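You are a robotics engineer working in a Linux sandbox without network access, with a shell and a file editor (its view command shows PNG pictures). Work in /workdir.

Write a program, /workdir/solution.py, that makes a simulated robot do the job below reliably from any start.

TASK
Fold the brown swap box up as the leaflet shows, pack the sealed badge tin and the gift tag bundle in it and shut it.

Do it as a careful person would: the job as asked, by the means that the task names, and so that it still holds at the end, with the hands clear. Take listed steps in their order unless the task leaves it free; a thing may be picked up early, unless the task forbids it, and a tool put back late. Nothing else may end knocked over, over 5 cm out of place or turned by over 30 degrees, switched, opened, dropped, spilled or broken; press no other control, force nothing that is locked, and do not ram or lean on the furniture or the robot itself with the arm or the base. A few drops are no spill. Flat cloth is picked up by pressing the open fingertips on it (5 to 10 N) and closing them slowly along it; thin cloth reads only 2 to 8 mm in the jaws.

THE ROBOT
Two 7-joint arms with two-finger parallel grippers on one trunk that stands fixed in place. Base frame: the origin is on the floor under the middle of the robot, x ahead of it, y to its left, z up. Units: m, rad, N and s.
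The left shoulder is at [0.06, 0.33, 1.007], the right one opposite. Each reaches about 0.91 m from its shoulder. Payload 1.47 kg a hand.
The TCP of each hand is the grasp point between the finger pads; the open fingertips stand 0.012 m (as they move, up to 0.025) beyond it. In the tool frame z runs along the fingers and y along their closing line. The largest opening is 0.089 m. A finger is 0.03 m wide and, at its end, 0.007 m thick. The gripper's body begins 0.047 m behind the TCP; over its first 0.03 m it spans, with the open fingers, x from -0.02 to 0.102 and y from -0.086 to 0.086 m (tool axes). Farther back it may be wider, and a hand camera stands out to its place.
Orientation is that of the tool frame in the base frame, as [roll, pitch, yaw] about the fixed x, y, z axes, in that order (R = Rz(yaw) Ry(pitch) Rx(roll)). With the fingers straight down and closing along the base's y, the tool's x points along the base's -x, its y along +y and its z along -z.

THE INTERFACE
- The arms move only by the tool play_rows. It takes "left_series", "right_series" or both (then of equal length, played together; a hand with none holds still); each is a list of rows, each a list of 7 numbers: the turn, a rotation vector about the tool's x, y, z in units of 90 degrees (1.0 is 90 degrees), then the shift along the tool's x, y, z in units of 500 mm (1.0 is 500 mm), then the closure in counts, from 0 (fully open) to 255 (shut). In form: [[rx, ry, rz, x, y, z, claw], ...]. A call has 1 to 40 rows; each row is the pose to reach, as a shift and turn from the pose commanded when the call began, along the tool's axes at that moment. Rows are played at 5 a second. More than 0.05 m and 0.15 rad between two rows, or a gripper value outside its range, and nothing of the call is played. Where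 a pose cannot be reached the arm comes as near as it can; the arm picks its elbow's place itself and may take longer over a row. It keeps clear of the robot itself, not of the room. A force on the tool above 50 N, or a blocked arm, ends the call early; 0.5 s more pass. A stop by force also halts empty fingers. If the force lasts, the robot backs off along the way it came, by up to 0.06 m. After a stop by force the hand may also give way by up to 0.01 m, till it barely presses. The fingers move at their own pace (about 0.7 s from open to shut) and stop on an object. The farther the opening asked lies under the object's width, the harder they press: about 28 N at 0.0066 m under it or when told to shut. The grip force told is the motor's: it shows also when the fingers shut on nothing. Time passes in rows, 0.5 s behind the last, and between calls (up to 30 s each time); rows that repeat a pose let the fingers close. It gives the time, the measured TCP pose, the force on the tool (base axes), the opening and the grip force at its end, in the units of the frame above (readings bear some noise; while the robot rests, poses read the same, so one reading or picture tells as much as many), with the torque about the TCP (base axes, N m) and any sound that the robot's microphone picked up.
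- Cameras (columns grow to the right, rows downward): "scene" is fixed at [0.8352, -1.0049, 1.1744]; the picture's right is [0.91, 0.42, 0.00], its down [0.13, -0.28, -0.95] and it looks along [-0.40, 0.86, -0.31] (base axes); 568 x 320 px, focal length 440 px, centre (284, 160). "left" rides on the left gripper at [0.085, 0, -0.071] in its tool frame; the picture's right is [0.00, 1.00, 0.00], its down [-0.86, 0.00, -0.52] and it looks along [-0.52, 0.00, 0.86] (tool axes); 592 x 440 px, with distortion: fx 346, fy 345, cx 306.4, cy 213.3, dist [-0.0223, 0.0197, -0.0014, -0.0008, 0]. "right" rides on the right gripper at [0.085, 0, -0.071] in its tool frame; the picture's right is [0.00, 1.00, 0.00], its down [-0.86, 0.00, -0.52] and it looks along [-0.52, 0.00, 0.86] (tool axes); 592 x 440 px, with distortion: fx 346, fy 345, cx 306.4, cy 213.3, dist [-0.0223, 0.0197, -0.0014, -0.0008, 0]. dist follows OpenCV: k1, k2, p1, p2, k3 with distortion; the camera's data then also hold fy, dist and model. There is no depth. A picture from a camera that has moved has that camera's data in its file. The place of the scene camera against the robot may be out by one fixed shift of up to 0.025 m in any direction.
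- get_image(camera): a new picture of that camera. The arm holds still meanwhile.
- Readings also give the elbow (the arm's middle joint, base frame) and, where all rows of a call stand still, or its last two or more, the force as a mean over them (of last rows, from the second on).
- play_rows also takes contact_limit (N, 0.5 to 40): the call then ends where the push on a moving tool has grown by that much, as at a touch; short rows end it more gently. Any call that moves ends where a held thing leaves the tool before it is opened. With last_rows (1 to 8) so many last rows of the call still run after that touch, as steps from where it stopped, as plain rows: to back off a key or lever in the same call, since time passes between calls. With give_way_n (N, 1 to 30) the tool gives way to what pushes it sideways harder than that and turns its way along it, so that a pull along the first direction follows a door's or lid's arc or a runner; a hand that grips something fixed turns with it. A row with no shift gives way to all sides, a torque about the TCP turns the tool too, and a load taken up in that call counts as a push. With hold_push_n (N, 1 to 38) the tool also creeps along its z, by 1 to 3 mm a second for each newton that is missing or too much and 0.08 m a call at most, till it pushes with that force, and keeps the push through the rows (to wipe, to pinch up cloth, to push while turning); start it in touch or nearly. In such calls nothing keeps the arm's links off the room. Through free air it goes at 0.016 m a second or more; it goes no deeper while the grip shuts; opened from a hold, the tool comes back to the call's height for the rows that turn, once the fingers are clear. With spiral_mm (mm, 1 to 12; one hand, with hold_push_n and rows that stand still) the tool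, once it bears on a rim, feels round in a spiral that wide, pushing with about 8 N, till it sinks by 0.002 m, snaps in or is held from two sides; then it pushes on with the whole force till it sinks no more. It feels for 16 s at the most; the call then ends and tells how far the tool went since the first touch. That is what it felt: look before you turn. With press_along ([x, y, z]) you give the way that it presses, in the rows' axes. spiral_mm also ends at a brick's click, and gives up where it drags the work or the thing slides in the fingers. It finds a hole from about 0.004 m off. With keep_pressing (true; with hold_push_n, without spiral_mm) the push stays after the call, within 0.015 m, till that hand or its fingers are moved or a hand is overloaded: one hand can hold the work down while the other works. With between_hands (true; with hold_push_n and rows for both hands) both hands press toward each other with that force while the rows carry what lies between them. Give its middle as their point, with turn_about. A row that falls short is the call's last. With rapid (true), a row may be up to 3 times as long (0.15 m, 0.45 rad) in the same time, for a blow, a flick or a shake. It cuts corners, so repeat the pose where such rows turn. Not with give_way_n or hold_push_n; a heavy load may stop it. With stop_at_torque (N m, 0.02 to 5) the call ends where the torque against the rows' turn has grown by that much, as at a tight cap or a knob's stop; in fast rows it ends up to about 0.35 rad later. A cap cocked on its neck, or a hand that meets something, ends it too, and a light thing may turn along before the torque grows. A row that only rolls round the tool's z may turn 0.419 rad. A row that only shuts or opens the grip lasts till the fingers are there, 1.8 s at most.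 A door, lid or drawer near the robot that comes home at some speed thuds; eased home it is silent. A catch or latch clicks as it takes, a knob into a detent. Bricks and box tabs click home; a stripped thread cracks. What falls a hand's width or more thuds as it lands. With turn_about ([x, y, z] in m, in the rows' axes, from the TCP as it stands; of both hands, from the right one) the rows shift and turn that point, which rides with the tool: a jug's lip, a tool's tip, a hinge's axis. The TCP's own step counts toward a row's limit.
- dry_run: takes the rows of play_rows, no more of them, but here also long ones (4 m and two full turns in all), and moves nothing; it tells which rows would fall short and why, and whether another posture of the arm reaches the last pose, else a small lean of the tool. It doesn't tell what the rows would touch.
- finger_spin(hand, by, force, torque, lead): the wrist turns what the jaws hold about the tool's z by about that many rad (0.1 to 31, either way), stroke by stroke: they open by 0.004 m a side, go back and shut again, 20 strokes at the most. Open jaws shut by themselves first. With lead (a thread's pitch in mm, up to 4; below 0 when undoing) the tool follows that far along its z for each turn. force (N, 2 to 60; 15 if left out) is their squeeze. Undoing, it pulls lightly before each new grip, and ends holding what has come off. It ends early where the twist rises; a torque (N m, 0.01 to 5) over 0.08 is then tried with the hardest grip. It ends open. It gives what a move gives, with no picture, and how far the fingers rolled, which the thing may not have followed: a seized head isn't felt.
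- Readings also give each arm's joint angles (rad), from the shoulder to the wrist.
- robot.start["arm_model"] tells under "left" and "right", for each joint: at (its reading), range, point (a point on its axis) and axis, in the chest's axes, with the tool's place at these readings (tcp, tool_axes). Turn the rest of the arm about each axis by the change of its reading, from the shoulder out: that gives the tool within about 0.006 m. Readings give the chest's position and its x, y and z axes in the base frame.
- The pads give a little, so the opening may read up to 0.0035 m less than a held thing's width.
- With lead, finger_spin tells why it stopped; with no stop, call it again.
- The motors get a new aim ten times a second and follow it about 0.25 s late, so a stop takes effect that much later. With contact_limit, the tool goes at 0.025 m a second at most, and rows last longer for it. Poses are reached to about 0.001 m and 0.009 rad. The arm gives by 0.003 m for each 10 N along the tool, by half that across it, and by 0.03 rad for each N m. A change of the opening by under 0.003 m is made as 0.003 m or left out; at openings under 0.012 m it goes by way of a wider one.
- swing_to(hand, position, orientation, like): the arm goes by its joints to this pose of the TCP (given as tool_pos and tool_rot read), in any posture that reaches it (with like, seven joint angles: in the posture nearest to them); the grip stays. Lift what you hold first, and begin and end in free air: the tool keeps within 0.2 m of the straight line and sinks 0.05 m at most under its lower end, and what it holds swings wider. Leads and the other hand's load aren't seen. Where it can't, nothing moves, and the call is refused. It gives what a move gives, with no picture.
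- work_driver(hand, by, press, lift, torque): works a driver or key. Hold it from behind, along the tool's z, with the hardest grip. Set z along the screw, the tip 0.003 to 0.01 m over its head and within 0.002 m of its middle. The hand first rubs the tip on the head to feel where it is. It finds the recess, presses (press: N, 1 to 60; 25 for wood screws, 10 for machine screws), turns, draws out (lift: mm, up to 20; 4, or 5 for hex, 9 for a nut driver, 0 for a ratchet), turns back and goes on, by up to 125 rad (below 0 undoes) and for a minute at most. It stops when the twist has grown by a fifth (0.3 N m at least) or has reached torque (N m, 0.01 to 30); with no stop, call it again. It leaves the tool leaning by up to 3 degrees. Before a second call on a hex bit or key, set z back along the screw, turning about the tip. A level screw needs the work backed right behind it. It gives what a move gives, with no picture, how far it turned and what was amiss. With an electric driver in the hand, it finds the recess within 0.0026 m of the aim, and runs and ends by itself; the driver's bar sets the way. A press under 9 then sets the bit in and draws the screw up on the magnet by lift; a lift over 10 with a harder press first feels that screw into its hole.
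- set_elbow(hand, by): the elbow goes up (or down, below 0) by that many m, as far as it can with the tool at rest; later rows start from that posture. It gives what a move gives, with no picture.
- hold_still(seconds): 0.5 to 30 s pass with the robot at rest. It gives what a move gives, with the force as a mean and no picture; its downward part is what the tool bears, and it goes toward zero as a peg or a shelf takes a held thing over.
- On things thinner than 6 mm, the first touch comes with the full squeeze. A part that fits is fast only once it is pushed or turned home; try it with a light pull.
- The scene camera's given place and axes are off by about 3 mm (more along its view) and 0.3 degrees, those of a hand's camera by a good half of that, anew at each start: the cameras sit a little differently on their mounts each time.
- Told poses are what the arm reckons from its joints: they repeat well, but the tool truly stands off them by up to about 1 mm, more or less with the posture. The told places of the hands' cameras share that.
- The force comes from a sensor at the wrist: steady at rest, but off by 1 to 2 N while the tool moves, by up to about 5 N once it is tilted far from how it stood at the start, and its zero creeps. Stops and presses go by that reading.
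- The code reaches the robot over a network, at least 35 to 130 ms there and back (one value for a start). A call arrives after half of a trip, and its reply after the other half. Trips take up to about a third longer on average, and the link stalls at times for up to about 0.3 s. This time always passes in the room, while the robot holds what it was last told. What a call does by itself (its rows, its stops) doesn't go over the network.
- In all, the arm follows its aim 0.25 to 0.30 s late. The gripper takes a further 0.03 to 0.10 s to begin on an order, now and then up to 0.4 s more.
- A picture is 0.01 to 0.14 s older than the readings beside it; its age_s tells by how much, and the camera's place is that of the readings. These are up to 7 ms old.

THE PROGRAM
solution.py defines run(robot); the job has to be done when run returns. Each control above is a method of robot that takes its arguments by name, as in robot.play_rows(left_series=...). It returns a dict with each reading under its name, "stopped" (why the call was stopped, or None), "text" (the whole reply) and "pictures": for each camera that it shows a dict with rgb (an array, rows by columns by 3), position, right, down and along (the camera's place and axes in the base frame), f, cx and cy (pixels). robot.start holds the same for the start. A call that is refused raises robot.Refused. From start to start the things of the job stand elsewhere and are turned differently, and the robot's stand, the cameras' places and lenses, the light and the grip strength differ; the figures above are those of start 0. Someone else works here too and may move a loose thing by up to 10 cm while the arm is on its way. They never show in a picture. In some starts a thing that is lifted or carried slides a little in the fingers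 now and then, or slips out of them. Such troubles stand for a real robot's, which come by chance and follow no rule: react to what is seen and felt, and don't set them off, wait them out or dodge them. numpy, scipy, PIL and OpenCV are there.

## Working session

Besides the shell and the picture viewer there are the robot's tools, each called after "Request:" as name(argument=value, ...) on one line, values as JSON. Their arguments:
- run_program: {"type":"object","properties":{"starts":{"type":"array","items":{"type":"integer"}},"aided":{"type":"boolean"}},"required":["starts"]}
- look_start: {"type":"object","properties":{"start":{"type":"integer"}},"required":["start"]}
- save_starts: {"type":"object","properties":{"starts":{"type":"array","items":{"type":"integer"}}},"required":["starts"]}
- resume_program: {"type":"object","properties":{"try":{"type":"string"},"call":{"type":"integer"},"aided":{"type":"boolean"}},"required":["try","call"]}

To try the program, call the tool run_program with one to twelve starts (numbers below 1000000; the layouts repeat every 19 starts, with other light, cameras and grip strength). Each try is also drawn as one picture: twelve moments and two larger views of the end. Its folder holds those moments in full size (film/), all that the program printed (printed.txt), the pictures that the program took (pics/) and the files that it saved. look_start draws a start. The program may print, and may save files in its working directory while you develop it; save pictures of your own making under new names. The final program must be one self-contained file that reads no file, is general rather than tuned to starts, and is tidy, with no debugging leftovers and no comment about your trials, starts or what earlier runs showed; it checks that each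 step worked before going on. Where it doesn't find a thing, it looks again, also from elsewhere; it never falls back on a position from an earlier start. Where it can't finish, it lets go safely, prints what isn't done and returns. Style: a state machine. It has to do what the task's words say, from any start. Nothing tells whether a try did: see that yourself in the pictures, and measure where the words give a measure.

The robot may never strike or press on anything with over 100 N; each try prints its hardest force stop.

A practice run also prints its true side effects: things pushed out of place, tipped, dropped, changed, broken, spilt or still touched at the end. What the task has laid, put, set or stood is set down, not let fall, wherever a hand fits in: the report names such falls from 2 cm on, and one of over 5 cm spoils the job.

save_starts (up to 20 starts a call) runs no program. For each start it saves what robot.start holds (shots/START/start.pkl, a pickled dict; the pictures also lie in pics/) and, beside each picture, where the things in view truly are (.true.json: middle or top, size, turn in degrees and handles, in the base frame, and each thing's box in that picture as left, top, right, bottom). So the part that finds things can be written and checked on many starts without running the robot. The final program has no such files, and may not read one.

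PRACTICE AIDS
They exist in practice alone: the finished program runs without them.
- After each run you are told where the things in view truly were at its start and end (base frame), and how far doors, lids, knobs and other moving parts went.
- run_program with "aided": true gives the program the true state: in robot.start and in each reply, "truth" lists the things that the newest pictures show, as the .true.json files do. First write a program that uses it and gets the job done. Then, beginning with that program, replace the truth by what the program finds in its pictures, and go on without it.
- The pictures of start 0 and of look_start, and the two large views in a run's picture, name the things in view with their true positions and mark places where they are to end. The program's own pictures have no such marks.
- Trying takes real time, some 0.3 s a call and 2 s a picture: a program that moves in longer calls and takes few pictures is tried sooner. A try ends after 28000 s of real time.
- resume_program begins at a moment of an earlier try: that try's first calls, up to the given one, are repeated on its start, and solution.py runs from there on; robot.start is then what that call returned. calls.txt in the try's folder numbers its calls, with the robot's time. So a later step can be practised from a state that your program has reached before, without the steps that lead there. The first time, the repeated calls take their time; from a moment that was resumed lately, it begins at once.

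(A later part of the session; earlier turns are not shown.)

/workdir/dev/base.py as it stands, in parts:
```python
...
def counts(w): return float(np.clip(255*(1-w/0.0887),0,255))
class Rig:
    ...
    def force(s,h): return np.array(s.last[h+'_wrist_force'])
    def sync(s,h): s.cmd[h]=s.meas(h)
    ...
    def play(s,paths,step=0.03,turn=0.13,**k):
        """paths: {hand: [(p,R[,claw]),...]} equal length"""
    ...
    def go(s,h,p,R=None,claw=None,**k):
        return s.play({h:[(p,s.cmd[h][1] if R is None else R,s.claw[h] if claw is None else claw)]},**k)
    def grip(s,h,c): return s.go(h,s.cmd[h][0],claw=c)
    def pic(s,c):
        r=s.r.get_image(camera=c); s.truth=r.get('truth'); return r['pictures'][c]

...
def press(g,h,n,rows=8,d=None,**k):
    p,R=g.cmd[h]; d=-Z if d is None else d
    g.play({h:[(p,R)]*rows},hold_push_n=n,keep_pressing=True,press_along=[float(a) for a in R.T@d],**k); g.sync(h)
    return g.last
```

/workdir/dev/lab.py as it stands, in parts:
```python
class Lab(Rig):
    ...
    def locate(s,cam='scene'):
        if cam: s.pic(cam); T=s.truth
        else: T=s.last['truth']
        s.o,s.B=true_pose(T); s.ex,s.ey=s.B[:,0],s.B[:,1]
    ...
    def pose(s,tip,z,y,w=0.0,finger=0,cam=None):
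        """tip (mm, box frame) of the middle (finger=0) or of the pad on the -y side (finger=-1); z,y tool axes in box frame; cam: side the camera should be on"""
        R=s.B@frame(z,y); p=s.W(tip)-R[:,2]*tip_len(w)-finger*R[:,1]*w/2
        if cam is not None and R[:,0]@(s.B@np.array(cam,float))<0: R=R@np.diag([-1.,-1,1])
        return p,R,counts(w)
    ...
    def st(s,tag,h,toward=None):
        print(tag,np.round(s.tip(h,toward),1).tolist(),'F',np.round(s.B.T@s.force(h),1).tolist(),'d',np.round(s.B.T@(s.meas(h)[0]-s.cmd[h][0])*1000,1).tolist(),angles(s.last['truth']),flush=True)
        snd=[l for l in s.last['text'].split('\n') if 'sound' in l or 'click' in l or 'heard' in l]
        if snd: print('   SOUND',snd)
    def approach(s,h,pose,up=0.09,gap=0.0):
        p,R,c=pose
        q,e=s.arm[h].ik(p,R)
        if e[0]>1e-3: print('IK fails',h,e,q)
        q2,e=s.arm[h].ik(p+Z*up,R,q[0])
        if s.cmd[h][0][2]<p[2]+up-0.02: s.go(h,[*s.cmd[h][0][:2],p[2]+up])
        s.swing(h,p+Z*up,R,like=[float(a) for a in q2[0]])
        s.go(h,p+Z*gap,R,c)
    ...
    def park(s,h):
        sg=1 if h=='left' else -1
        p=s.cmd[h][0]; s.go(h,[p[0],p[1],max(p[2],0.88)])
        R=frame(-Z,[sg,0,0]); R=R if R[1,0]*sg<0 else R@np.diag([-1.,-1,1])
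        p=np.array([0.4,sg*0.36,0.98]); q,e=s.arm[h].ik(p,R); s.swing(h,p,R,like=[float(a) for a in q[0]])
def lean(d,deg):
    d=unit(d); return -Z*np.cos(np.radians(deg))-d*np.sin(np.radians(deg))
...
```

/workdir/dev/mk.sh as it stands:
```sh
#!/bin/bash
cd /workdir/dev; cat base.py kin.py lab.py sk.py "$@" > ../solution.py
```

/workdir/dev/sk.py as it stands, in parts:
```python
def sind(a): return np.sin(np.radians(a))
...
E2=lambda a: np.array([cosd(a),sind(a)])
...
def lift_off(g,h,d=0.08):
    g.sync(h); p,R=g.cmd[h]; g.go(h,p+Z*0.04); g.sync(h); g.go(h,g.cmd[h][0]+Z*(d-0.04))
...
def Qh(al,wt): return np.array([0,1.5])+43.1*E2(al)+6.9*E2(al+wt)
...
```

```bash
cd /workdir/dev; cat > e26.py <<'E'
def run(robot):
    g=Lab(robot); g.claw['left']=counts(0.066); g.locate('scene')
    h='right'; n=-Y; hinge=n*76.5
    P=lambda y,z,w: g.pose((0,y,z),-Z,Y,w=w,cam=X)
    g.go(h,*P(-62,15,0.06)); g.go(h,*P(-62,40,0.08)); g.go(h,*P(-70,80,0.08)); g.st('up',h); g.go(h,*P(-112,70,0))
    def at(al,wt,phi,over=0):
        q=Qh(al,wt)+1.5*E2(90-phi)+over*E2(270-phi)
        return g.pose(hinge+n*q[0]+Z*q[1],lean(n,phi),-n,cam=X)
    g.go(h,*at(45,37,45,-6))
    g.play({h:[at(*a) for a in ((55,37,45,0),(70,40,40,1),(82,45,30,1),(92,50,20,2))]},step=0.004); g.st('on',h)
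    for a in ((92,65,10,4),(92,80,0,6),(92,90,0,9),(92,90,0,12),(92,90,0,15)):
        g.go(h,*at(*a),step=0.003); g.st(f'{a}',h)
    g.pic('right')
E
./mk.sh e26.py
```

```text
(no output)
```

Request:
resume_program(try="035_start10", call=165, aided=true)

```text
start 10: the program ran to its end; ended at 287 s after 13 calls; force stops 0; side effects: swap box roll is still touched; swap box inner is still touched; swap box right side is still touched; swap box right back ear is still touched; swap box left back ear is still touched; picture: runs/038_start10/film.png
truly, at the start (base frame, m): brown swap box middle [0.553, 0.015, 0.736], turned -22.0 degrees; sealed badge tin middle [0.817, 0.031, 0.743], turned -119.0 degrees; brown swap box inside top [0.554, 0.016, 0.738], turned -22.0 degrees; gift tag bundle middle [0.451, 0.208, 0.743], turned -78.0 degrees; brown swap box left lid wing middle [0.544, 0.228, 0.736], turned to 0.0 degrees (shut 90.0, open 0.0); brown swap box left back ear middle [0.499, 0.142, 0.736], turned to 0.0 degrees (shut 90.0, open 0.0); brown swap box inner wall middle [0.498, -0.122, 0.736], turned to 0.0 degrees (shut 90.0, open 0.0); brown swap box wall top middle [0.507, -0.099, 0.736], turned to 0.0 degrees (shut 90.0, open 0.0); brown swap box front wall middle [0.517, -0.076, 0.736], turned to -0.0 degrees (shut 90.0, open 0.0); brown swap box lid middle [0.625, 0.192, 0.736], turned to 0.0 degrees (shut 90.0, open 0.0); brown swap box lid flap middle [0.658, 0.274, 0.736], turned to 0.0 degrees (shut 90.0, open 0.0); brown swap box left front ear middle [0.425, -0.042, 0.736], turned to -0.0 degrees (shut 90.0, open 0.0); brown swap box back wall middle [0.59, 0.106, 0.736], turned to -0.0 degrees (shut 90.0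, open 0.0); brown swap box right front ear middle [0.607, -0.115, 0.736], turned to -0.0 degrees (shut 90.0, open 0.0); brown swap box left side middle [0.462, 0.051, 0.736], turned to 0.0 degrees (shut 90.0, open 0.0); tape measure case middle [0.319, 0.007, 0.771], turned -30.0 degrees
truly, at the end (base frame, m): brown swap box middle [0.562, 0.022, 0.736], turned -23.0 degrees; sealed badge tin middle [0.817, 0.031, 0.743], turned -119.0 degrees; brown swap box inside top [0.563, 0.023, 0.738], turned -23.0 degrees; gift tag bundle middle [0.451, 0.208, 0.743], turned -78.0 degrees; brown swap box wall top middle [0.534, -0.046, 0.781], turned to 66.6 degrees (shut 90.0, open 0.0); brown swap box back wall middle [0.6, 0.112, 0.736], turned to 0.1 degrees (shut 90.0, open 0.0); brown swap box inner wall middle [0.542, -0.028, 0.769], turned to 62.1 degrees (shut 90.0, open 0.0); brown swap box right back ear middle [0.638, 0.07, 0.757], turned to 89.5 degrees (shut 90.0, open 0.0); brown swap box front wall middle [0.533, -0.049, 0.758], turned to 90.6 degrees (shut 90.0, open 0.0); brown swap box left back ear middle [0.544, 0.11, 0.757], turned to 87.3 degrees (shut 90.0, open 0.0); brown swap box right front ear middle [0.579, -0.065, 0.757], turned to 90.0 degrees (shut 90.0, open 0.0); brown swap box right side middle [0.632, -0.007, 0.758], turned to 92.1 degrees (shut 90.0, open 0.0); brown swap box left side middle [0.493, 0.051, 0.758], turned to 92.1 degrees (shut 90.0, open 0.0); brown swap box lid middle [0.636, 0.198, 0.737], turned to -0.1 degrees (shut 90.0, open 0.0); brown swap box right lid wing middle [0.718, 0.167, 0.737], turned to 0.0 degrees (shut 90.0, open 0.0); brown swap box left lid wing middle [0.555, 0.235, 0.737], turned to 0.0 degrees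 (shut 90.0, open 0.0)
truly, parts that move: brown swap box left lid wing turns from 90 (shut) to 0 (open) degrees: 0 at the start, 0 to 0 on the way, 0 at the end; brown swap box left back ear turns from 90 (shut) to 0 (open) degrees: 0 at the start, 0 to 87.3 on the way, 87.3 at the end; brown swap box inner wall turns from 90 (shut) to 0 (open) degrees: 0 at the start, 0 to 114.3 on the way, 62.1 at the end; brown swap box wall top turns from 90 (shut) to 0 (open) degrees: 0 at the start, 0 to 66.6 on the way, 66.6 at the end; brown swap box front wall turns from 90 (shut) to 0 (open) degrees: -0 at the start, -0 to 90.7 on the way, 90.6 at the end; brown swap box lid turns from 90 (shut) to 0 (open) degrees: 0 at the start, -0.1 to 0 on the way, -0.1 at the end; brown swap box lid flap turns from 90 (shut) to 0 (open) degrees: 0 at the start, 0 to 0 on the way, 0 at the end; brown swap box left front ear turns from 90 (shut) to 0 (open) degrees: -0 at the start, -0 to -0 on the way, -0 at the end
up [0.0, -70.5, 79.8] F [0.4, 0.1, -0.2] d [-0.0, -0.5, -0.2] LS=92 RS=92 RFE=90 LBE=85 RBE=87 FW=52 WT=37 IW=65 |561,20,-23
on [1.2, -73.6, 48.5] F [-1.1, -6.2, 4.5] d [1.2, -4.2, 0.2] LS=92 RS=92 RFE=90 LBE=86 RBE=87 FW=91 WT=49 IW=65 |561,20,-23
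(92, 65, 10, 4) [1.8, -71.4, 48.5] F [-1.0, -5.2, 8.6] d [1.7, -3.1, 3.7] LS=92 RS=92 RFE=90 LBE=86 RBE=88 FW=91 WT=57 IW=64 |562,21,-23
(92, 80, 0, 6) [2.1, -70.9, 48.0] F [-3.0, -7.6, 14.6] d [2.0, -2.7, 6.9] LS=92 RS=92 RFE=90 LBE=87 RBE=89 FW=91 WT=64 IW=64 |562,21,-23
(92, 90, 0, 9) [2.1, -70.8, 47.8] F [-6.2, -11.5, 23.2] d [2.1, -2.7, 10.9] LS=92 RS=92 RFE=90 LBE=87 RBE=89 FW=91 WT=65 IW=64 |562,21,-23
(92, 90, 0, 12) [2.3, -70.5, 47.6] F [-8.3, -14.3, 29.2] d [2.3, -2.4, 13.7] LS=92 RS=92 RFE=90 LBE=87 RBE=89 FW=91 WT=66 IW=63 |562,21,-23
(92, 90, 0, 15) [2.7, -70.0, 47.8] F [-8.6, -15.3, 33.6] d [2.6, -2.0, 16.9] LS=92 RS=92 RFE=90 LBE=87 RBE=90 FW=91 WT=66 IW=62 |562,22,-23
```

```bash
cd /workdir/dev; cat > e27.py <<'E'
def run(robot):
    g=Lab(robot); g.claw['left']=counts(0.066); g.locate('left')
    h='right'; cam=X; r=27
    n=-Y; hinge=n*76.5
    def P(q,phi,w,f=1): return g.pose(hinge+n*q[0]+Z*q[1],lean(n,phi),-n,w=w,finger=f,cam=cam)
    def at(al,t):
        zo=np.interp(t,[175,220],[31,28])
        wt=np.interp(t-al,[40,70,90,130],[24,45,60,80])
        c=Qh(al,wt)+r*E2(t)+1.5*E2(t-90)
        if t<165:
            phi=45; k=np.clip((180-phi-t)/15,0,1)
            return P(c-6*k*E2(180-phi),phi,0.042)
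        v=np.array([2,zo])-c
        return P(c,np.degrees(np.arctan2(-v[1],v[0])),np.linalg.norm(v)/1000)
    p,R,c=at(35,80); g.go(h,p+Z*0.04,R,c); g.go(h,p,R,c)
    g.play({h:[at(*a) for a in ((55,105),(72,125),(88,145),(91,160),(91,175),(91,190),(91,205),(91,220))]},step=0.005); g.st('rolled',h,n)
    g.go(h,*P((1.5,24),0,0.02,-1),step=0.005); g.st('pinch',h,n)
    lift_off(g,'left',0.1); g.pic('scene'); g.st('K off',h,n)
    for w,z in ((.02,20),(.016,16),(.013,12),(0.010,8)):
        for k in range(2):
            r_=g.go(h,*P((1.5,z),0,w,-1),step=0.005)
            if not r_['stopped']: break
        g.st(f'pinch {w}',h,n); print(g.last[h+'_width'])
    g.grip(h,255); g.st('shut',h,n); print(g.last[h+'_width'])
    g.pic('right')
    g.grip('right',counts(0.04)); g.st('open','right')
E
./mk.sh e27.py
```

```text
(no output)
```

Request:
resume_program(try="033_start10", call=145, aided=true)

```text
start 10: the program ran to its end; ended at 271 s after 17 calls; force stops 0; side effects: swap box front is still touched; swap box inner is still touched; picture: runs/039_start10/film.png
truly, at the start (base frame, m): brown swap box middle [0.553, 0.015, 0.736], turned -22.0 degrees; sealed badge tin middle [0.817, 0.031, 0.743], turned -119.0 degrees; brown swap box inside top [0.554, 0.016, 0.738], turned -22.0 degrees; gift tag bundle middle [0.451, 0.208, 0.743], turned -78.0 degrees; brown swap box left lid wing middle [0.544, 0.228, 0.736], turned to 0.0 degrees (shut 90.0, open 0.0); brown swap box left back ear middle [0.499, 0.142, 0.736], turned to 0.0 degrees (shut 90.0, open 0.0); brown swap box inner wall middle [0.498, -0.122, 0.736], turned to 0.0 degrees (shut 90.0, open 0.0); brown swap box wall top middle [0.507, -0.099, 0.736], turned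 to 0.0 degrees (shut 90.0, open 0.0); brown swap box front wall middle [0.517, -0.076, 0.736], turned to -0.0 degrees (shut 90.0, open 0.0); brown swap box lid middle [0.625, 0.192, 0.736], turned to 0.0 degrees (shut 90.0, open 0.0); brown swap box lid flap middle [0.658, 0.274, 0.736], turned to 0.0 degrees (shut 90.0, open 0.0); brown swap box left front ear middle [0.425, -0.042, 0.736], turned to -0.0 degrees (shut 90.0, open 0.0); brown swap box back wall middle [0.59, 0.106, 0.736], turned to -0.0 degrees (shut 90.0, open 0.0); brown swap box right front ear middle [0.607, -0.115, 0.736], turned to -0.0 degrees (shut 90.0, open 0.0); brown swap box left side middle [0.462, 0.051, 0.736], turned to 0.0 degrees (shut 90.0, open 0.0); tape measure case middle [0.319, 0.007, 0.771], turned -30.0 degrees
truly, at the end (base frame, m): brown swap box middle [0.556, 0.011, 0.736], turned -23.0 degrees; sealed badge tin middle [0.817, 0.031, 0.743], turned -119.0 degrees; brown swap box inside top [0.556, 0.012, 0.738], turned -23.0 degrees; brown swap box inner wall middle [0.532, -0.044, 0.774], turned to 86.7 degrees (shut 90.0, open 0.0); brown swap box front wall middle [0.525, -0.062, 0.758], turned to 83.1 degrees (shut 90.0, open 0.0); brown swap box wall top middle [0.524, -0.063, 0.782], turned to 40.5 degrees (shut 90.0, open 0.0); brown swap box right front ear middle [0.574, -0.077, 0.76], turned to 88.7 degrees (shut 90.0, open 0.0); brown swap box right side middle [0.627, -0.02, 0.758], turned to 86.0 degrees (shut 90.0, open 0.0); brown swap box left side middle [0.484, 0.042, 0.758], turned to 86.0 degrees (shut 90.0, open 0.0); brown swap box right back ear middle [0.636, 0.061, 0.76], turned to 80.4 degrees (shut 90.0, open 0.0); brown swap box left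 back ear middle [0.537, 0.103, 0.76], turned to 79.6 degrees (shut 90.0, open 0.0); brown swap box back wall middle [0.594, 0.101, 0.736], turned to -0.0 degrees (shut 90.0, open 0.0); brown swap box lid middle [0.631, 0.187, 0.736], turned to 0.0 degrees (shut 90.0, open 0.0); brown swap box right lid wing middle [0.713, 0.155, 0.737], turned to 0.0 degrees (shut 90.0, open 0.0); brown swap box left lid wing middle [0.551, 0.224, 0.737], turned to 0.0 degrees (shut 90.0, open 0.0); tape measure case middle [0.319, 0.007, 0.771], turned -30.0 degrees
truly, parts that move: brown swap box left lid wing turns from 90 (shut) to 0 (open) degrees: 0 at the start, 0 to 0 on the way, 0 at the end; brown swap box left back ear turns from 90 (shut) to 0 (open) degrees: 0 at the start, 0 to 85.6 on the way, 79.6 at the end; brown swap box inner wall turns from 90 (shut) to 0 (open) degrees: 0 at the start, 0 to 117.7 on the way, 86.7 at the end; brown swap box wall top turns from 90 (shut) to 0 (open) degrees: 0 at the start, 0 to 64.6 on the way, 40.5 at the end; brown swap box front wall turns from 90 (shut) to 0 (open) degrees: -0 at the start, -0 to 90.5 on the way, 83.1 at the end; brown swap box lid turns from 90 (shut) to 0 (open) degrees: 0 at the start, -0.1 to 0.1 on the way, 0 at the end; brown swap box lid flap turns from 90 (shut) to 0 (open) degrees: 0 at the start, 0 to 0 on the way, 0 at the end; brown swap box left front ear turns from 90 (shut) to 0 (open) degrees: -0 at the start, -0 to -0 on the way, -0 at the end
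  !! stopped in row 26 (right hand): the held thing left the tool
rolled [0.5, -77.4, 31.5] F [-0.1, 0.5, 2.4] d [0.0, 0.0, 0.0] LS=92 RS=92 RFE=93 LBE=86 RBE=87 FW=90 WT=65 IW=58 |561,20,-23
pinch [0.5, -78.3, 24.7] F [0.0, -0.1, 3.4] d [0.6, -0.4, 0.7] LS=92 RS=92 RFE=90 LBE=86 RBE=87 FW=89 WT=59 IW=96 |561,20,-23
K off [0.6, -78.0, 24.6] F [0.2, -0.2, 3.2] d [0.7, -0.3, 0.6] LS=87 RS=87 RFE=90 LBE=80 RBE=80 FW=89 WT=59 IW=97 |561,21,-23
  !! stopped in row 1 (right hand): the held thing left the tool;
pinch 0.02 [1.1, -77.5, 21.8] F [0.1, -1.3, 3.9] d [1.1, 0.1, 1.9] LS=87 RS=87 RFE=90 LBE=80 RBE=80 FW=89 WT=59 IW=99 |561,21,-23
0.0193
pinch 0.016 [1.0, -76.3, 20.1] F [0.2, -0.4, 5.8] d [1.0, 1.1, 4.1] LS=87 RS=87 RFE=90 LBE=80 RBE=80 FW=89 WT=61 IW=106 |562,22,-23
0.0151
pinch 0.013 [1.0, -77.4, 15.1] F [0.7, -0.2, 4.9] d [0.9, 0.8, 3.2] LS=88 RS=88 RFE=90 LBE=80 RBE=80 FW=90 WT=62 IW=110 |561,21,-23
0.0137
  !! stopped in row 1 (right hand): the held thing left the tool;
pinch 0.01 [0.6, -77.2, 9.6] F [0.2, -0.1, 2.8] d [0.6, 0.5, 1.6] LS=88 RS=88 RFE=90 LBE=80 RBE=80 FW=90 WT=62 IW=117 |561,21,-23
0.0095
shut [0.1, -77.3, 9.5] F [-0.1, -0.3, 3.5] d [0.2, 0.3, 1.5] LS=88 RS=88 RFE=90 LBE=80 RBE=80 FW=90 WT=62 IW=118 |560,21,-23
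0.0092
open [-0.2, -72.9, 10.7] F [0.1, 0.5, 0.9] d [-0.2, 0.0, 1.6] LS=86 RS=86 RFE=89 LBE=80 RBE=80 FW=83 WT=40 IW=87 |556,11,-23
```

```bash
cd /workdir/dev; grep get_image ../runs/033_start10/calls.txt | tail -3; cat > e28.py <<'E'
def apex2(g,h,x,cam=X,r=8):
    n=-Y; hinge=n*76.5+X*x
    def at(al,wt,t,phi,over=0,r=r):
        q=Qh(al,wt)+r*E2(t)+1.5*E2(t-90)-6*E2(180-phi)+over*E2(270-phi)
        return g.pose(hinge+n*q[0]+Z*q[1],lean(n,phi),-n,cam=cam)
    p,R,c=at(25,0,55,50); g.go(h,p+Z*0.05+g.B@n*0.02,R,c); g.go(h,p,R,c)
    g.play({h:[at(*a) for a in ((45,0,75,50),(60,0,92,48),(75,2,110,45),(90,4,128,40))]},step=0.005); g.st('fw',h)
    for a in ((92,8,150,30,2),(92,20,155,20,5,7),(92,40,165,15,8,5),(92,60,175,10,10,4)):
        g.go(h,*at(*a),step=0.002); g.st(f'at {a}',h)
def tuck(g,h,x,cam):
    n=-Y; hinge=n*76.5+X*x
    def at(t,phi,r=29,over=0):
        q=Qh(90,85)+r*E2(t)+(1.5-over)*E2(t-90)
        return g.pose(hinge+n*q[0]+Z*q[1],lean(Y,phi),X,cam=cam)
    g.go(h,*at(150,30,over=-10)); g.st('over',h)
    for a in ((175,30),(195,35),(215,40),(230,45),(245,50),(255,50),(265,50),(270,50,29,3),(270,50,29,8)):
        g.go(h,*at(*a),step=0.003); g.st(f'tuck {a}',h); print('    F',np.round(g.B.T@g.force('right'),1))
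    g.go(h,*at(230,50)); g.st('back',h)
def run(robot):
    g=Lab(robot); g.claw['left']=counts(0.066); g.locate('left')
    apex2(g,'right',40)
    lift_off(g,'left',0.1); g.pic('scene'); g.st('K off','right')
    g.sync('right'); press(g,'right',18); g.st('pressed','right')
    g.locate(None)
    p,R=g.cmd['left']; g.go('left',p,R,255)
    g.go('left',*g.pose((-35,20,110),lean(Y,30),X,cam=Y))
    tuck(g,'left',-35,Y)
    g.pic('scene'); g.pic('right')
    lift_off(g,'right'); g.st('end','right')
E
./mk.sh e28.py
```

```text
125 215.2 s get_image
134 228.2 s get_image
145 246.5 s get_image
```

Request:
resume_program(try="033_start10", call=134, aided=true)

```text
start 10: the program ran to its end; ended at 267 s after 29 calls; force stops 0; side effects: swap box inner is still touched; picture: runs/040_start10/film.png
truly, at the start (base frame, m): brown swap box middle [0.553, 0.015, 0.736], turned -22.0 degrees; sealed badge tin middle [0.817, 0.031, 0.743], turned -119.0 degrees; brown swap box inside top [0.554, 0.016, 0.738], turned -22.0 degrees; gift tag bundle middle [0.451, 0.208, 0.743], turned -78.0 degrees; brown swap box left lid wing middle [0.544, 0.228, 0.736], turned to 0.0 degrees (shut 90.0, open 0.0); brown swap box left back ear middle [0.499, 0.142, 0.736], turned to 0.0 degrees (shut 90.0, open 0.0); brown swap box inner wall middle [0.498, -0.122, 0.736], turned to 0.0 degrees (shut 90.0, open 0.0); brown swap box wall top middle [0.507, -0.099, 0.736], turned to 0.0 degrees (shut 90.0, open 0.0); brown swap box front wall middle [0.517, -0.076, 0.736], turned to -0.0 degrees (shut 90.0, open 0.0); brown swap box lid middle [0.625, 0.192, 0.736], turned to 0.0 degrees (shut 90.0, open 0.0); brown swap box lid flap middle [0.658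, 0.274, 0.736], turned to 0.0 degrees (shut 90.0, open 0.0); brown swap box left front ear middle [0.425, -0.042, 0.736], turned to -0.0 degrees (shut 90.0, open 0.0); brown swap box back wall middle [0.59, 0.106, 0.736], turned to -0.0 degrees (shut 90.0, open 0.0); brown swap box right front ear middle [0.607, -0.115, 0.736], turned to -0.0 degrees (shut 90.0, open 0.0); brown swap box left side middle [0.462, 0.051, 0.736], turned to 0.0 degrees (shut 90.0, open 0.0); tape measure case middle [0.319, 0.007, 0.771], turned -30.0 degrees
truly, at the end (base frame, m): brown swap box middle [0.542, 0.008, 0.737], turned -11.0 degrees; sealed badge tin middle [0.817, 0.031, 0.743], turned -119.0 degrees; brown swap box inside top [0.542, 0.009, 0.738], turned -11.0 degrees; gift tag bundle middle [0.43, 0.208, 0.743], turned -83.0 degrees; brown swap box inner wall middle [0.531, -0.045, 0.771], turned to 38.2 degrees (shut 90.0, open 0.0); brown swap box left side middle [0.466, 0.023, 0.758], turned to 88.2 degrees (shut 90.0, open 0.0); brown swap box wall top middle [0.527, -0.067, 0.78], turned to 83.7 degrees (shut 90.0, open 0.0); brown swap box front wall middle [0.526, -0.069, 0.758], turned to 86.1 degrees (shut 90.0, open 0.0); brown swap box left back ear middle [0.504, 0.094, 0.759], turned to 80.1 degrees (shut 90.0, open 0.0); brown swap box right front ear middle [0.576, -0.074, 0.759], turned to 89.2 degrees (shut 90.0, open 0.0); brown swap box right side middle [0.617, -0.007, 0.758], turned to 88.2 degrees (shut 90.0, open 0.0); brown swap box back wall middle [0.561, 0.104, 0.736], turned to -0.0 degrees (shut 90.0, open 0.0); brown swap box right back ear middle [0.609, 0.073, 0.759], turned to 80.7 degrees (shut 90.0, open 0.0); tape measure case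 middle [0.319, 0.007, 0.771], turned -30.0 degrees; brown swap box lid middle [0.578, 0.195, 0.736], turned to 0.0 degrees (shut 90.0, open 0.0); brown swap box left lid wing middle [0.492, 0.215, 0.737], turned to 0.0 degrees (shut 90.0, open 0.0)
truly, parts that move: brown swap box left lid wing turns from 90 (shut) to 0 (open) degrees: 0 at the start, 0 to 0 on the way, 0 at the end; brown swap box left back ear turns from 90 (shut) to 0 (open) degrees: 0 at the start, 0 to 92.3 on the way, 80.1 at the end; brown swap box inner wall turns from 90 (shut) to 0 (open) degrees: 0 at the start, 0 to 58.2 on the way, 38.2 at the end; brown swap box wall top turns from 90 (shut) to 0 (open) degrees: 0 at the start, -0.2 to 97.2 on the way, 83.7 at the end; brown swap box front wall turns from 90 (shut) to 0 (open) degrees: -0 at the start, -0 to 91.3 on the way, 86.1 at the end; brown swap box lid turns from 90 (shut) to 0 (open) degrees: 0 at the start, 0 to 0 on the way, 0 at the end; brown swap box lid flap turns from 90 (shut) to 0 (open) degrees: 0 at the start, 0 to 0 on the way, 0 at the end; brown swap box left front ear turns from 90 (shut) to 0 (open) degrees: -0 at the start, -0 to 92.9 on the way, 89.8 at the end
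23
at (92, 40, 165, 15, 8, 5) [40.9, -70.2, 52.0] F [-2.2, -7.6, 15.0] d [0.9, -0.6, 8.8] LS=92 RS=92 LFE=90 RFE=90 LBE=80 RBE=82 FW=91 WT=26 IW=41 |559,16,-23
at (92, 60, 175, 10, 10, 4) [40.9, -67.2, 49.7] F [-1.7, -4.0, 16.1] d [0.9, 1.8, 10.9] LS=92 RS=92 LFE=90 RFE=90 LBE=80 RBE=82 FW=91 WT=50 IW=36 |559,16,-23
K off [40.9, -66.8, 49.3] F [-1.7, -3.3, 15.9] d [0.9, 2.2, 10.5] LS=87 RS=91 LFE=92 RFE=90 LBE=80 RBE=81 FW=91 WT=54 IW=33 |559,16,-23
pressed [40.7, -66.4, 48.9] F [-1.0, -3.4, 17.3] d [0.0, 0.0, 0.0] LS=87 RS=91 LFE=92 RFE=90 LBE=80 RBE=81 FW=91 WT=60 IW=30 |559,16,-23
over [-34.9, -50.2, 68.3] F [0.0, -0.1, 0.4] d [-0.0, -0.1, -1.4] LS=87 RS=90 LFE=92 RFE=90 LBE=80 RBE=81 FW=91 WT=64 IW=28 |559,16,-23
tuck (175, 30) [-35.0, -40.9, 48.0] F [0.0, -0.1, 0.2] d [-0.1, -0.0, -1.2] LS=88 RS=89 LFE=93 RFE=90 LBE=80 RBE=81 FW=91 WT=72 IW=28 |559,16,-23
    F [-1.5 -2.1 17. ]
tuck (195, 35) [-35.0, -41.0, 38.4] F [-0.1, 0.2, 0.7] d [-0.1, 0.2, -0.7] LS=89 RS=89 LFE=93 RFE=90 LBE=80 RBE=81 FW=91 WT=83 IW=29 |559,16,-23
    F [-1.3 -1.2 16.7]
tuck (215, 40) [-35.0, -44.4, 28.4] F [0.3, 0.9, 0.8] d [-0.1, 0.6, -1.4] LS=89 RS=89 LFE=93 RFE=90 LBE=80 RBE=81 FW=91 WT=90 IW=36 |559,16,-23
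    F [-1.8 -2.2 17.9]
tuck (230, 45) [-35.0, -49.2, 24.9] F [-1.3, 2.9, 4.1] d [-0.1, 0.6, 0.9] LS=90 RS=90 LFE=92 RFE=90 LBE=87 RBE=81 FW=91 WT=96 IW=40 |559,16,-23
    F [-0.8  0.  16. ]
tuck (245, 50) [-34.2, -52.3, 20.6] F [-1.6, 5.2, 6.1] d [0.6, 3.7, 1.1] LS=90 RS=90 LFE=90 RFE=90 LBE=92 RBE=81 FW=90 WT=97 IW=55 |559,16,-23
    F [-1.3 -1.1 18. ]
tuck (255, 50) [-33.8, -55.3, 20.0] F [-2.3, 7.4, 7.3] d [1.0, 5.4, 2.3] LS=90 RS=90 LFE=90 RFE=90 LBE=92 RBE=81 FW=90 WT=97 IW=58 |558,15,-22
    F [-1.2 -1.6 18. ]
tuck (265, 50) [-33.4, -61.0, 19.2] F [-2.3, 6.6, 8.6] d [1.3, 4.6, 2.7] LS=90 RS=90 LFE=90 RFE=90 LBE=92 RBE=81 FW=90 WT=97 IW=58 |553,13,-18
    F [-1.  -2.7 18.1]
tuck (270, 50, 29, 3) [-32.8, -66.2, 19.0] F [-2.8, 7.9, 8.2] d [1.9, 5.0, 2.8] LS=90 RS=90 LFE=90 RFE=90 LBE=91 RBE=81 FW=90 WT=97 IW=58 |548,11,-15
    F [-1.1 -3.4 18.5]
tuck (270, 50, 29, 8) [-32.4, -72.3, 19.0] F [-1.0, 6.4, 7.0] d [2.3, 3.8, 2.8] LS=90 RS=90 LFE=90 RFE=90 LBE=80 RBE=81 FW=90 WT=97 IW=58 |542,8,-11
    F [-0.9 -2.9 17.9]
back [-35.0, -49.9, 22.4] F [0.1, 0.0, 0.0] d [-0.2, -0.2, -1.5] LS=90 RS=90 LFE=90 RFE=90 LBE=80 RBE=81 FW=90 WT=96 IW=32 |542,8,-11
end [38.0, -71.8, 112.2] F [0.2, 0.4, 0.1] d [0.3, -0.3, -0.3] LS=88 RS=88 RFE=89 LBE=80 RBE=81 FW=86 WT=84 IW=38 |542,8,-11
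```

```bash
cd /workdir/dev; cat >> sk.py <<'E'
def roll5(g,h,x,cam=X,r=27):
    n=-Y; hinge=n*76.5+X*x
    def P(q,phi,w,f=1): return g.pose(hinge+n*q[0]+Z*q[1],lean(n,phi),-n,w=w,finger=f,cam=cam)
    def at(al,t):
        zo=np.interp(t,[175,220],[31,29])
        wt=np.interp(t-al,[40,70,90,130],[24,45,55,62])
        c=Qh(al,wt)+r*E2(t)+1.5*E2(t-90)
        if t<165:
            phi=45; k=np.clip((180-phi-t)/15,0,1)
            return P(c-6*k*E2(180-phi),phi,0.042)
        v=np.array([2,zo])-c
        return P(c,np.degrees(np.arctan2(-v[1],v[0])),np.linalg.norm(v)/1000)
    p,R,c=at(35,80); g.go(h,p+Z*0.04,R,c); g.go(h,p,R,c)
    g.play({h:[at(*a) for a in ((55,105),(72,125),(88,145),(91,160),(91,175),(91,190),(91,205),(91,220))]},step=0.005); g.st('rolled',h,n)
    for w,z in ((.02,25),(.0135,22),(.0102,21)):
        for k in range(3):
            if not g.go(h,*P((1.5,z),0,w,-1),step=0.005)['stopped']: break
    g.st('pinch',h,n); print(g.last[h+'_width'])
E
cat > e29.py <<'E'
def run(robot):
    g=Lab(robot); g.claw['left']=counts(0.066); g.locate('left')
    roll5(g,'right',40)
    h='left'
    lift_off(g,h,0.1); g.locate('scene'); g.st('K off','right')
    P=lambda z,y=-73: g.pose((-45,y,z),lean(-X,15),Y,cam=-X)
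    g.go(h,*P(90,0)); g.go(h,*P(70)); g.go(h,*P(54)); g.st('over',h)
    for z in (48,45,42,39,36,33,30):
        g.go(h,*P(z),step=0.003); g.st(f'{z}',h)
    g.pic('scene'); g.pic('right')
    g.go(h,*P(70)); g.st('up',h)
    g.grip('right',counts(0.04)); g.st('open','right')
    lift_off(g,'right'); g.st('end','right'); g.pic('right')
E
./mk.sh e29.py
```

```text
(no output)
```

Request:
resume_program(try="033_start10", call=145, aided=true)

```text
start 10: the program ran to its end; ended at 278 s after 27 calls; force stops 0; side effects: swap box roll is still touched; picture: runs/041_start10/film.png
truly, at the start (base frame, m): brown swap box middle [0.553, 0.015, 0.736], turned -22.0 degrees; sealed badge tin middle [0.817, 0.031, 0.743], turned -119.0 degrees; brown swap box inside top [0.554, 0.016, 0.738], turned -22.0 degrees; gift tag bundle middle [0.451, 0.208, 0.743], turned -78.0 degrees; brown swap box left lid wing middle [0.544, 0.228, 0.736], turned to 0.0 degrees (shut 90.0, open 0.0); brown swap box left back ear middle [0.499, 0.142, 0.736], turned to 0.0 degrees (shut 90.0, open 0.0); brown swap box inner wall middle [0.498, -0.122, 0.736], turned to 0.0 degrees (shut 90.0, open 0.0); brown swap box wall top middle [0.507, -0.099, 0.736], turned to 0.0 degrees (shut 90.0, open 0.0); brown swap box front wall middle [0.517, -0.076, 0.736], turned to -0.0 degrees (shut 90.0, open 0.0); brown swap box lid middle [0.625, 0.192, 0.736], turned to 0.0 degrees (shut 90.0, open 0.0); brown swap box lid flap middle [0.658, 0.274, 0.736], turned to 0.0 degrees (shut 90.0, open 0.0); brown swap box left front ear middle [0.425, -0.042, 0.736], turned to -0.0 degrees (shut 90.0, open 0.0); brown swap box back wall middle [0.59, 0.106, 0.736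], turned to -0.0 degrees (shut 90.0, open 0.0); brown swap box right front ear middle [0.607, -0.115, 0.736], turned to -0.0 degrees (shut 90.0, open 0.0); brown swap box left side middle [0.462, 0.051, 0.736], turned to 0.0 degrees (shut 90.0, open 0.0); tape measure case middle [0.319, 0.007, 0.771], turned -30.0 degrees
truly, at the end (base frame, m): brown swap box middle [0.561, 0.02, 0.737], turned -23.0 degrees; sealed badge tin middle [0.817, 0.031, 0.743], turned -119.0 degrees; brown swap box inside top [0.562, 0.021, 0.739], turned -23.0 degrees; gift tag bundle middle [0.451, 0.208, 0.743], turned -78.0 degrees; brown swap box wall top middle [0.532, -0.049, 0.781], turned to 70.4 degrees (shut 90.0, open 0.0); brown swap box inner wall middle [0.534, -0.044, 0.761], turned to 104.9 degrees (shut 90.0, open 0.0); brown swap box front wall middle [0.531, -0.051, 0.758], turned to 89.4 degrees (shut 90.0, open 0.0); brown swap box left side middle [0.49, 0.05, 0.759], turned to 88.1 degrees (shut 90.0, open 0.0); brown swap box right front ear middle [0.579, -0.068, 0.759], turned to 89.5 degrees (shut 90.0, open 0.0); brown swap box right side middle [0.632, -0.011, 0.759], turned to 88.1 degrees (shut 90.0, open 0.0); brown swap box left back ear middle [0.542, 0.112, 0.76], turned to 79.7 degrees (shut 90.0, open 0.0); tape measure case middle [0.319, 0.007, 0.771], turned -30.0 degrees; brown swap box right back ear middle [0.64, 0.07, 0.76], turned to 80.6 degrees (shut 90.0, open 0.0); brown swap box back wall middle [0.6, 0.11, 0.738], turned to -0.8 degrees (shut 90.0, open 0.0); brown swap box lid middle [0.636, 0.196, 0.737], turned to -0.1 degrees (shut 90.0, open 0.0); brown swap box left lid wing middle [0.556, 0.233, 0.737], turned to 0.0 degrees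 (shut 90.0, open 0.0)
truly, parts that move: brown swap box left lid wing turns from 90 (shut) to 0 (open) degrees: 0 at the start, 0 to 0 on the way, 0 at the end; brown swap box left back ear turns from 90 (shut) to 0 (open) degrees: 0 at the start, 0 to 85.6 on the way, 79.7 at the end; brown swap box inner wall turns from 90 (shut) to 0 (open) degrees: 0 at the start, 0 to 108.7 on the way, 104.9 at the end; brown swap box wall top turns from 90 (shut) to 0 (open) degrees: 0 at the start, 0 to 71.1 on the way, 70.4 at the end; brown swap box front wall turns from 90 (shut) to 0 (open) degrees: -0 at the start, -0 to 90.4 on the way, 89.4 at the end; brown swap box lid turns from 90 (shut) to 0 (open) degrees: 0 at the start, -0.1 to 0.1 on the way, -0.1 at the end; brown swap box lid flap turns from 90 (shut) to 0 (open) degrees: 0 at the start, 0 to 0 on the way, 0 at the end; brown swap box left front ear turns from 90 (shut) to 0 (open) degrees: -0 at the start, -0 to -0 on the way, -0 at the end
rolled [40.2, -77.7, 31.7] F [-1.0, 0.8, 3.7] d [0.1, 0.5, 2.7] LS=92 RS=92 RFE=93 LBE=86 RBE=87 FW=90 WT=62 IW=60 |561,20,-23
pinch [41.1, -77.7, 25.3] F [-1.3, -0.9, 6.7] d [1.0, 1.2, 4.4] LS=92 RS=92 RFE=90 LBE=86 RBE=87 FW=90 WT=64 IW=108 |561,20,-23
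0.0121
K off [41.7, -72.0, 23.8] F [-0.5, -0.0, 4.7] d [1.7, 0.9, 2.9] LS=88 RS=88 RFE=90 LBE=80 RBE=81 FW=90 WT=65 IW=108 |561,20,-23
  !!  left hand out of reach, approached as far as the arm can: row 3 (row 3: the arm would meet the other arm; short by 0.008 m and 0.0 rad)
  !!  left hand out of reach, approached as far as the arm can: row 1 (row 1: the arm would meet the other arm; short by 0.01 m and 0.0 rad)
over [-45.1, -67.9, 62.2] F [-0.4, -0.2, 0.2] d [0.0, 0.0, 0.0] LS=88 RS=88 RFE=90 LBE=80 RBE=81 FW=90 WT=65 IW=109 |561,20,-23
  !!  left hand out of reach, approached as far as the arm can: row 5 (row 5: the arm would meet the other arm; short by 0.005 m and 0.0 rad)
48 [-45.2, -70.9, 55.3] F [-0.5, -0.2, 0.3] d [0.0, 0.0, 0.0] LS=88 RS=88 RFE=90 LBE=80 RBE=81 FW=90 WT=65 IW=109 |561,20,-23
45 [-44.6, -71.4, 51.4] F [-6.2, 2.7, 13.1] d [0.6, 1.5, 6.5] LS=88 RS=88 RFE=90 LBE=80 RBE=81 FW=90 WT=66 IW=108 BW=-1 |561,20,-23
42 [-44.3, -71.3, 50.5] F [-7.4, 2.9, 17.0] d [1.0, 1.7, 8.6] LS=88 RS=88 RFE=90 LBE=80 RBE=81 FW=90 WT=71 IW=105 BW=-1 |561,20,-23
39 [-44.3, -71.3, 50.4] F [-8.7, 3.4, 22.0] d [1.0, 1.7, 11.5] LS=88 RS=88 RFE=90 LBE=80 RBE=81 FW=90 WT=71 IW=105 BW=-1 |561,20,-23
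36 [-44.2, -71.3, 50.4] F [-11.6, 3.8, 28.1] d [1.1, 1.7, 14.5] LS=88 RS=88 RFE=90 LBE=80 RBE=81 FW=90 WT=71 IW=105 BW=-1 |561,20,-23
33 [-44.2, -71.3, 50.3] F [-14.8, 4.2, 34.3] d [1.1, 1.7, 17.4] LS=88 RS=88 RFE=90 LBE=80 RBE=81 FW=89 WT=71 IW=105 BW=-1 |561,20,-23
30 [-44.2, -71.3, 50.2] F [-17.1, 4.5, 39.9] d [1.1, 1.7, 20.3] LS=88 RS=88 RFE=90 LBE=80 RBE=81 FW=89 WT=71 IW=105 BW=-1 |561,20,-23
  !!  left hand out of reach, approached as far as the arm can: row 1 (row 1: the arm would meet the other arm; short by 0.004 m and 0.0 rad)
up [-44.1, -71.5, 50.8] F [-2.4, 2.1, 8.9] d [0.0, 0.0, 0.0] LS=88 RS=88 RFE=90 LBE=80 RBE=81 FW=90 WT=71 IW=105 BW=-1 |561,20,-23
open [40.1, -72.4, 22.7] F [0.6, -0.2, 0.1] d [0.1, 0.4, 0.7] LS=88 RS=88 RFE=90 LBE=80 RBE=81 FW=89 WT=70 IW=105 BW=-1 |561,20,-23 tilt 1 z 0.737
end [40.3, -72.5, 102.1] F [0.4, -0.1, 0.1] d [-0.2, 0.7, 0.1] LS=88 RS=88 RFE=90 LBE=80 RBE=81 FW=89 WT=70 IW=105 BW=-1 |561,20,-23 tilt 1 z 0.737
```

```bash
cd /workdir/dev; cat > e29.py <<'E'
def run(robot):
    g=Lab(robot); g.claw['left']=counts(0.066); g.locate('left')
    roll5(g,'right',46)
    h='left'
    lift_off(g,h,0.1); g.locate('scene'); g.st('K off','right')
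    P=lambda z,y=-73: g.pose((-52,y,z+15*sind(30)),lean(-X,30),Y,cam=-X)
    g.go(h,*P(90,0)); g.go(h,*P(70)); g.go(h,*P(52)); g.st('over',h)
    g.go(h,*P(44),step=0.003); press(g,h,20); g.st('press',h)
    g.grip('right',255); g.st('shut','right'); print(g.last['text'][:300])
    g.grip('right',counts(0.03)); g.st('open','right'); print(g.last['text'][:300])
    g.pic('scene'); g.pic('right')
    lift_off(g,h); g.st('up',h)
    lift_off(g,'right'); g.st('end','right'); g.pic('right')
E
./mk.sh e29.py
```

```text
(no output)
```

Request:
resume_program(try="033_start10", call=145, aided=true)

```text
start 10: the program ran to its end; ended at 277 s after 24 calls; force stops 0; side effects: none; picture: runs/042_start10/film.png
truly, at the start (base frame, m): brown swap box middle [0.553, 0.015, 0.736], turned -22.0 degrees; sealed badge tin middle [0.817, 0.031, 0.743], turned -119.0 degrees; brown swap box inside top [0.554, 0.016, 0.738], turned -22.0 degrees; gift tag bundle middle [0.451, 0.208, 0.743], turned -78.0 degrees; brown swap box left lid wing middle [0.544, 0.228, 0.736], turned to 0.0 degrees (shut 90.0, open 0.0); brown swap box left back ear middle [0.499, 0.142, 0.736], turned to 0.0 degrees (shut 90.0, open 0.0); brown swap box inner wall middle [0.498, -0.122, 0.736], turned to 0.0 degrees (shut 90.0, open 0.0); brown swap box wall top middle [0.507, -0.099, 0.736], turned to 0.0 degrees (shut 90.0, open 0.0); brown swap box front wall middle [0.517, -0.076, 0.736], turned to -0.0 degrees (shut 90.0, open 0.0); brown swap box lid middle [0.625, 0.192, 0.736], turned to 0.0 degrees (shut 90.0, open 0.0); brown swap box lid flap middle [0.658, 0.274, 0.736], turned to 0.0 degrees (shut 90.0, open 0.0); brown swap box left front ear middle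 [0.425, -0.042, 0.736], turned to -0.0 degrees (shut 90.0, open 0.0); brown swap box back wall middle [0.59, 0.106, 0.736], turned to -0.0 degrees (shut 90.0, open 0.0); brown swap box right front ear middle [0.607, -0.115, 0.736], turned to -0.0 degrees (shut 90.0, open 0.0); brown swap box left side middle [0.462, 0.051, 0.736], turned to 0.0 degrees (shut 90.0, open 0.0); tape measure case middle [0.319, 0.007, 0.771], turned -30.0 degrees
truly, at the end (base frame, m): brown swap box middle [0.56, 0.02, 0.737], turned -23.0 degrees; sealed badge tin middle [0.817, 0.031, 0.743], turned -119.0 degrees; brown swap box inside top [0.561, 0.021, 0.738], turned -23.0 degrees; gift tag bundle middle [0.451, 0.208, 0.743], turned -78.0 degrees; brown swap box wall top middle [0.531, -0.048, 0.78], turned to 76.4 degrees (shut 90.0, open 0.0); brown swap box right front ear middle [0.577, -0.067, 0.759], turned to 89.5 degrees (shut 90.0, open 0.0); brown swap box inner wall middle [0.533, -0.044, 0.76], turned to 102.4 degrees (shut 90.0, open 0.0); brown swap box front wall middle [0.53, -0.051, 0.758], turned to 89.5 degrees (shut 90.0, open 0.0); brown swap box right side middle [0.631, -0.011, 0.758], turned to 88.4 degrees (shut 90.0, open 0.0); brown swap box left side middle [0.489, 0.05, 0.758], turned to 88.4 degrees (shut 90.0, open 0.0); brown swap box right back ear middle [0.639, 0.07, 0.759], turned to 80.5 degrees (shut 90.0, open 0.0); tape measure case middle [0.319, 0.007, 0.771], turned -30.0 degrees; brown swap box left back ear middle [0.542, 0.112, 0.759], turned to 79.6 degrees (shut 90.0, open 0.0); brown swap box back wall middle [0.599, 0.11, 0.737], turned to -0.0 degrees (shut 90.0, open 0.0); felt pen middle [0.856, -0.156, 0.86], turned -45.0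 degrees; brown swap box lid middle [0.635, 0.196, 0.736], turned to 0.0 degrees (shut 90.0, open 0.0)
truly, parts that move: brown swap box left lid wing turns from 90 (shut) to 0 (open) degrees: 0 at the start, 0 to 0 on the way, 0 at the end; brown swap box left back ear turns from 90 (shut) to 0 (open) degrees: 0 at the start, 0 to 85.6 on the way, 79.6 at the end; brown swap box inner wall turns from 90 (shut) to 0 (open) degrees: 0 at the start, 0 to 113.7 on the way, 102.4 at the end; brown swap box wall top turns from 90 (shut) to 0 (open) degrees: 0 at the start, 0 to 78.5 on the way, 76.4 at the end; brown swap box front wall turns from 90 (shut) to 0 (open) degrees: -0 at the start, -0 to 90.3 on the way, 89.5 at the end; brown swap box lid turns from 90 (shut) to 0 (open) degrees: 0 at the start, -0.1 to 0.1 on the way, 0 at the end; brown swap box lid flap turns from 90 (shut) to 0 (open) degrees: 0 at the start, 0 to 0 on the way, 0 at the end; brown swap box left front ear turns from 90 (shut) to 0 (open) degrees: -0 at the start, -0 to -0 on the way, -0 at the end
  !! stopped in row 26 (right hand): the held thing left the tool
rolled [46.4, -77.5, 32.3] F [-0.5, 0.4, 2.2] d [0.0, 0.0, 0.0] LS=92 RS=92 RFE=93 LBE=86 RBE=87 FW=90 WT=64 IW=56 |561,20,-23
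pinch [47.2, -77.9, 22.7] F [0.4, 0.7, 5.7] d [1.1, 0.1, 1.7] LS=92 RS=92 RFE=90 LBE=86 RBE=87 FW=90 WT=65 IW=113 |561,20,-23
0.0101
K off [47.0, -73.2, 21.4] F [0.8, 0.9, 4.0] d [0.6, -0.3, 0.4] LS=88 RS=92 RFE=90 LBE=80 RBE=80 FW=90 WT=65 IW=114 |560,20,-23
over [-52.1, -73.1, 59.1] F [-0.3, -0.4, 0.3] d [-0.1, -0.1, -0.4] LS=88 RS=92 RFE=90 LBE=80 RBE=80 FW=90 WT=65 IW=114 |560,20,-23
  !! stopped in row 3 (right hand): the held thing left the tool;
press [-51.2, -73.1, 54.5] F [-0.7, -0.2, 2.1] d [0.0, 0.0, 0.0] LS=88 RS=88 RFE=90 LBE=80 RBE=80 FW=90 WT=78 IW=100 |561,19,-24
shut [47.1, -73.5, 19.6] F [0.9, -0.8, -0.1] d [0.9, -0.5, -1.4] LS=88 RS=88 RFE=90 LBE=80 RBE=80 FW=90 WT=77 IW=103 |560,20,-23
clock: 271.4
left_tool_pos: [0.4735, -0.022, 0.8105]
left_tool_rot: [-3.138, 0.529, 2.745]
left_wrist_force: [0.2, 0.5, 2.6]
left_mean force: [-0.07, 0.42, 2.39]
left_ft_torque: [0.03, -0.06, -0.02]
left_width: 0.0
left_gripper_force: 22.6
left_joint angles: [1.527, 0.468, -0.66, 2.307, 0.855, 0.0, 
open [47.1, -73.5, 19.8] F [0.2, -0.0, 0.2] d [0.9, -0.5, -1.4] LS=88 RS=88 RFE=90 LBE=80 RBE=80 FW=90 WT=76 IW=102 |560,20,-23
clock: 272.5
left_tool_pos: [0.4732, -0.0225, 0.8106]
left_tool_rot: [-3.136, 0.529, 2.745]
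left_wrist_force: [0.0, 0.1, 2.8]
left_mean force: [0.05, 0.22, 2.85]
left_ft_torque: [0.02, -0.05, -0.03]
left_width: 0.0
left_gripper_force: 22.1
left_joint angles: [1.527, 0.468, -0.66, 2.307, 0.855, 0.0, 
up [-51.3, -73.4, 133.9] F [-0.5, -0.4, 0.1] d [0.2, -0.6, 0.1] LS=88 RS=88 RFE=90 LBE=80 RBE=80 FW=90 WT=76 IW=102 |560,20,-23
end [46.3, -74.0, 99.5] F [0.1, 0.6, -0.2] d [-0.7, 0.4, 0.1] LS=88 RS=88 RFE=90 LBE=80 RBE=80 FW=90 WT=76 IW=102 |560,20,-23
```

```bash
cd /workdir/dev; tail -4 ../runs/042_start10/calls.txt; ls ../runs/042_start10; grep -i -c "click\|sound" ../runs/042_start10/*.txt; cat > e30.py <<'E'
def run(robot):
    g=Lab(robot); g.locate('scene')
    g.park('left')
    h='right'
    P=lambda z,x=0: g.pose((x,-73,z),-Z,X,cam=Y)
    g.approach(h,P(54),up=0.04)
    for z in (48,45,42,39,36,33,30,36,42,50,60):
        g.go(h,*P(z),step=0.003); g.st(f'{z}',h)
        if z==33: print(g.last.keys()); print([l for l in g.last['text'].split('\n') if not l.startswith(('left_','right_','chest'))])
    g.go(h,*P(140)); g.pic(h)
E
./mk.sh e30.py
```

```text
166 274.7 s play_rows
167 275.8 s play_rows
168 276.9 s play_rows
169 276.9 s get_image
calls.txt
film
film.png
pics
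printed.txt
solution.py
../runs/042_start10/calls.txt:0
../runs/042_start10/printed.txt:0
```

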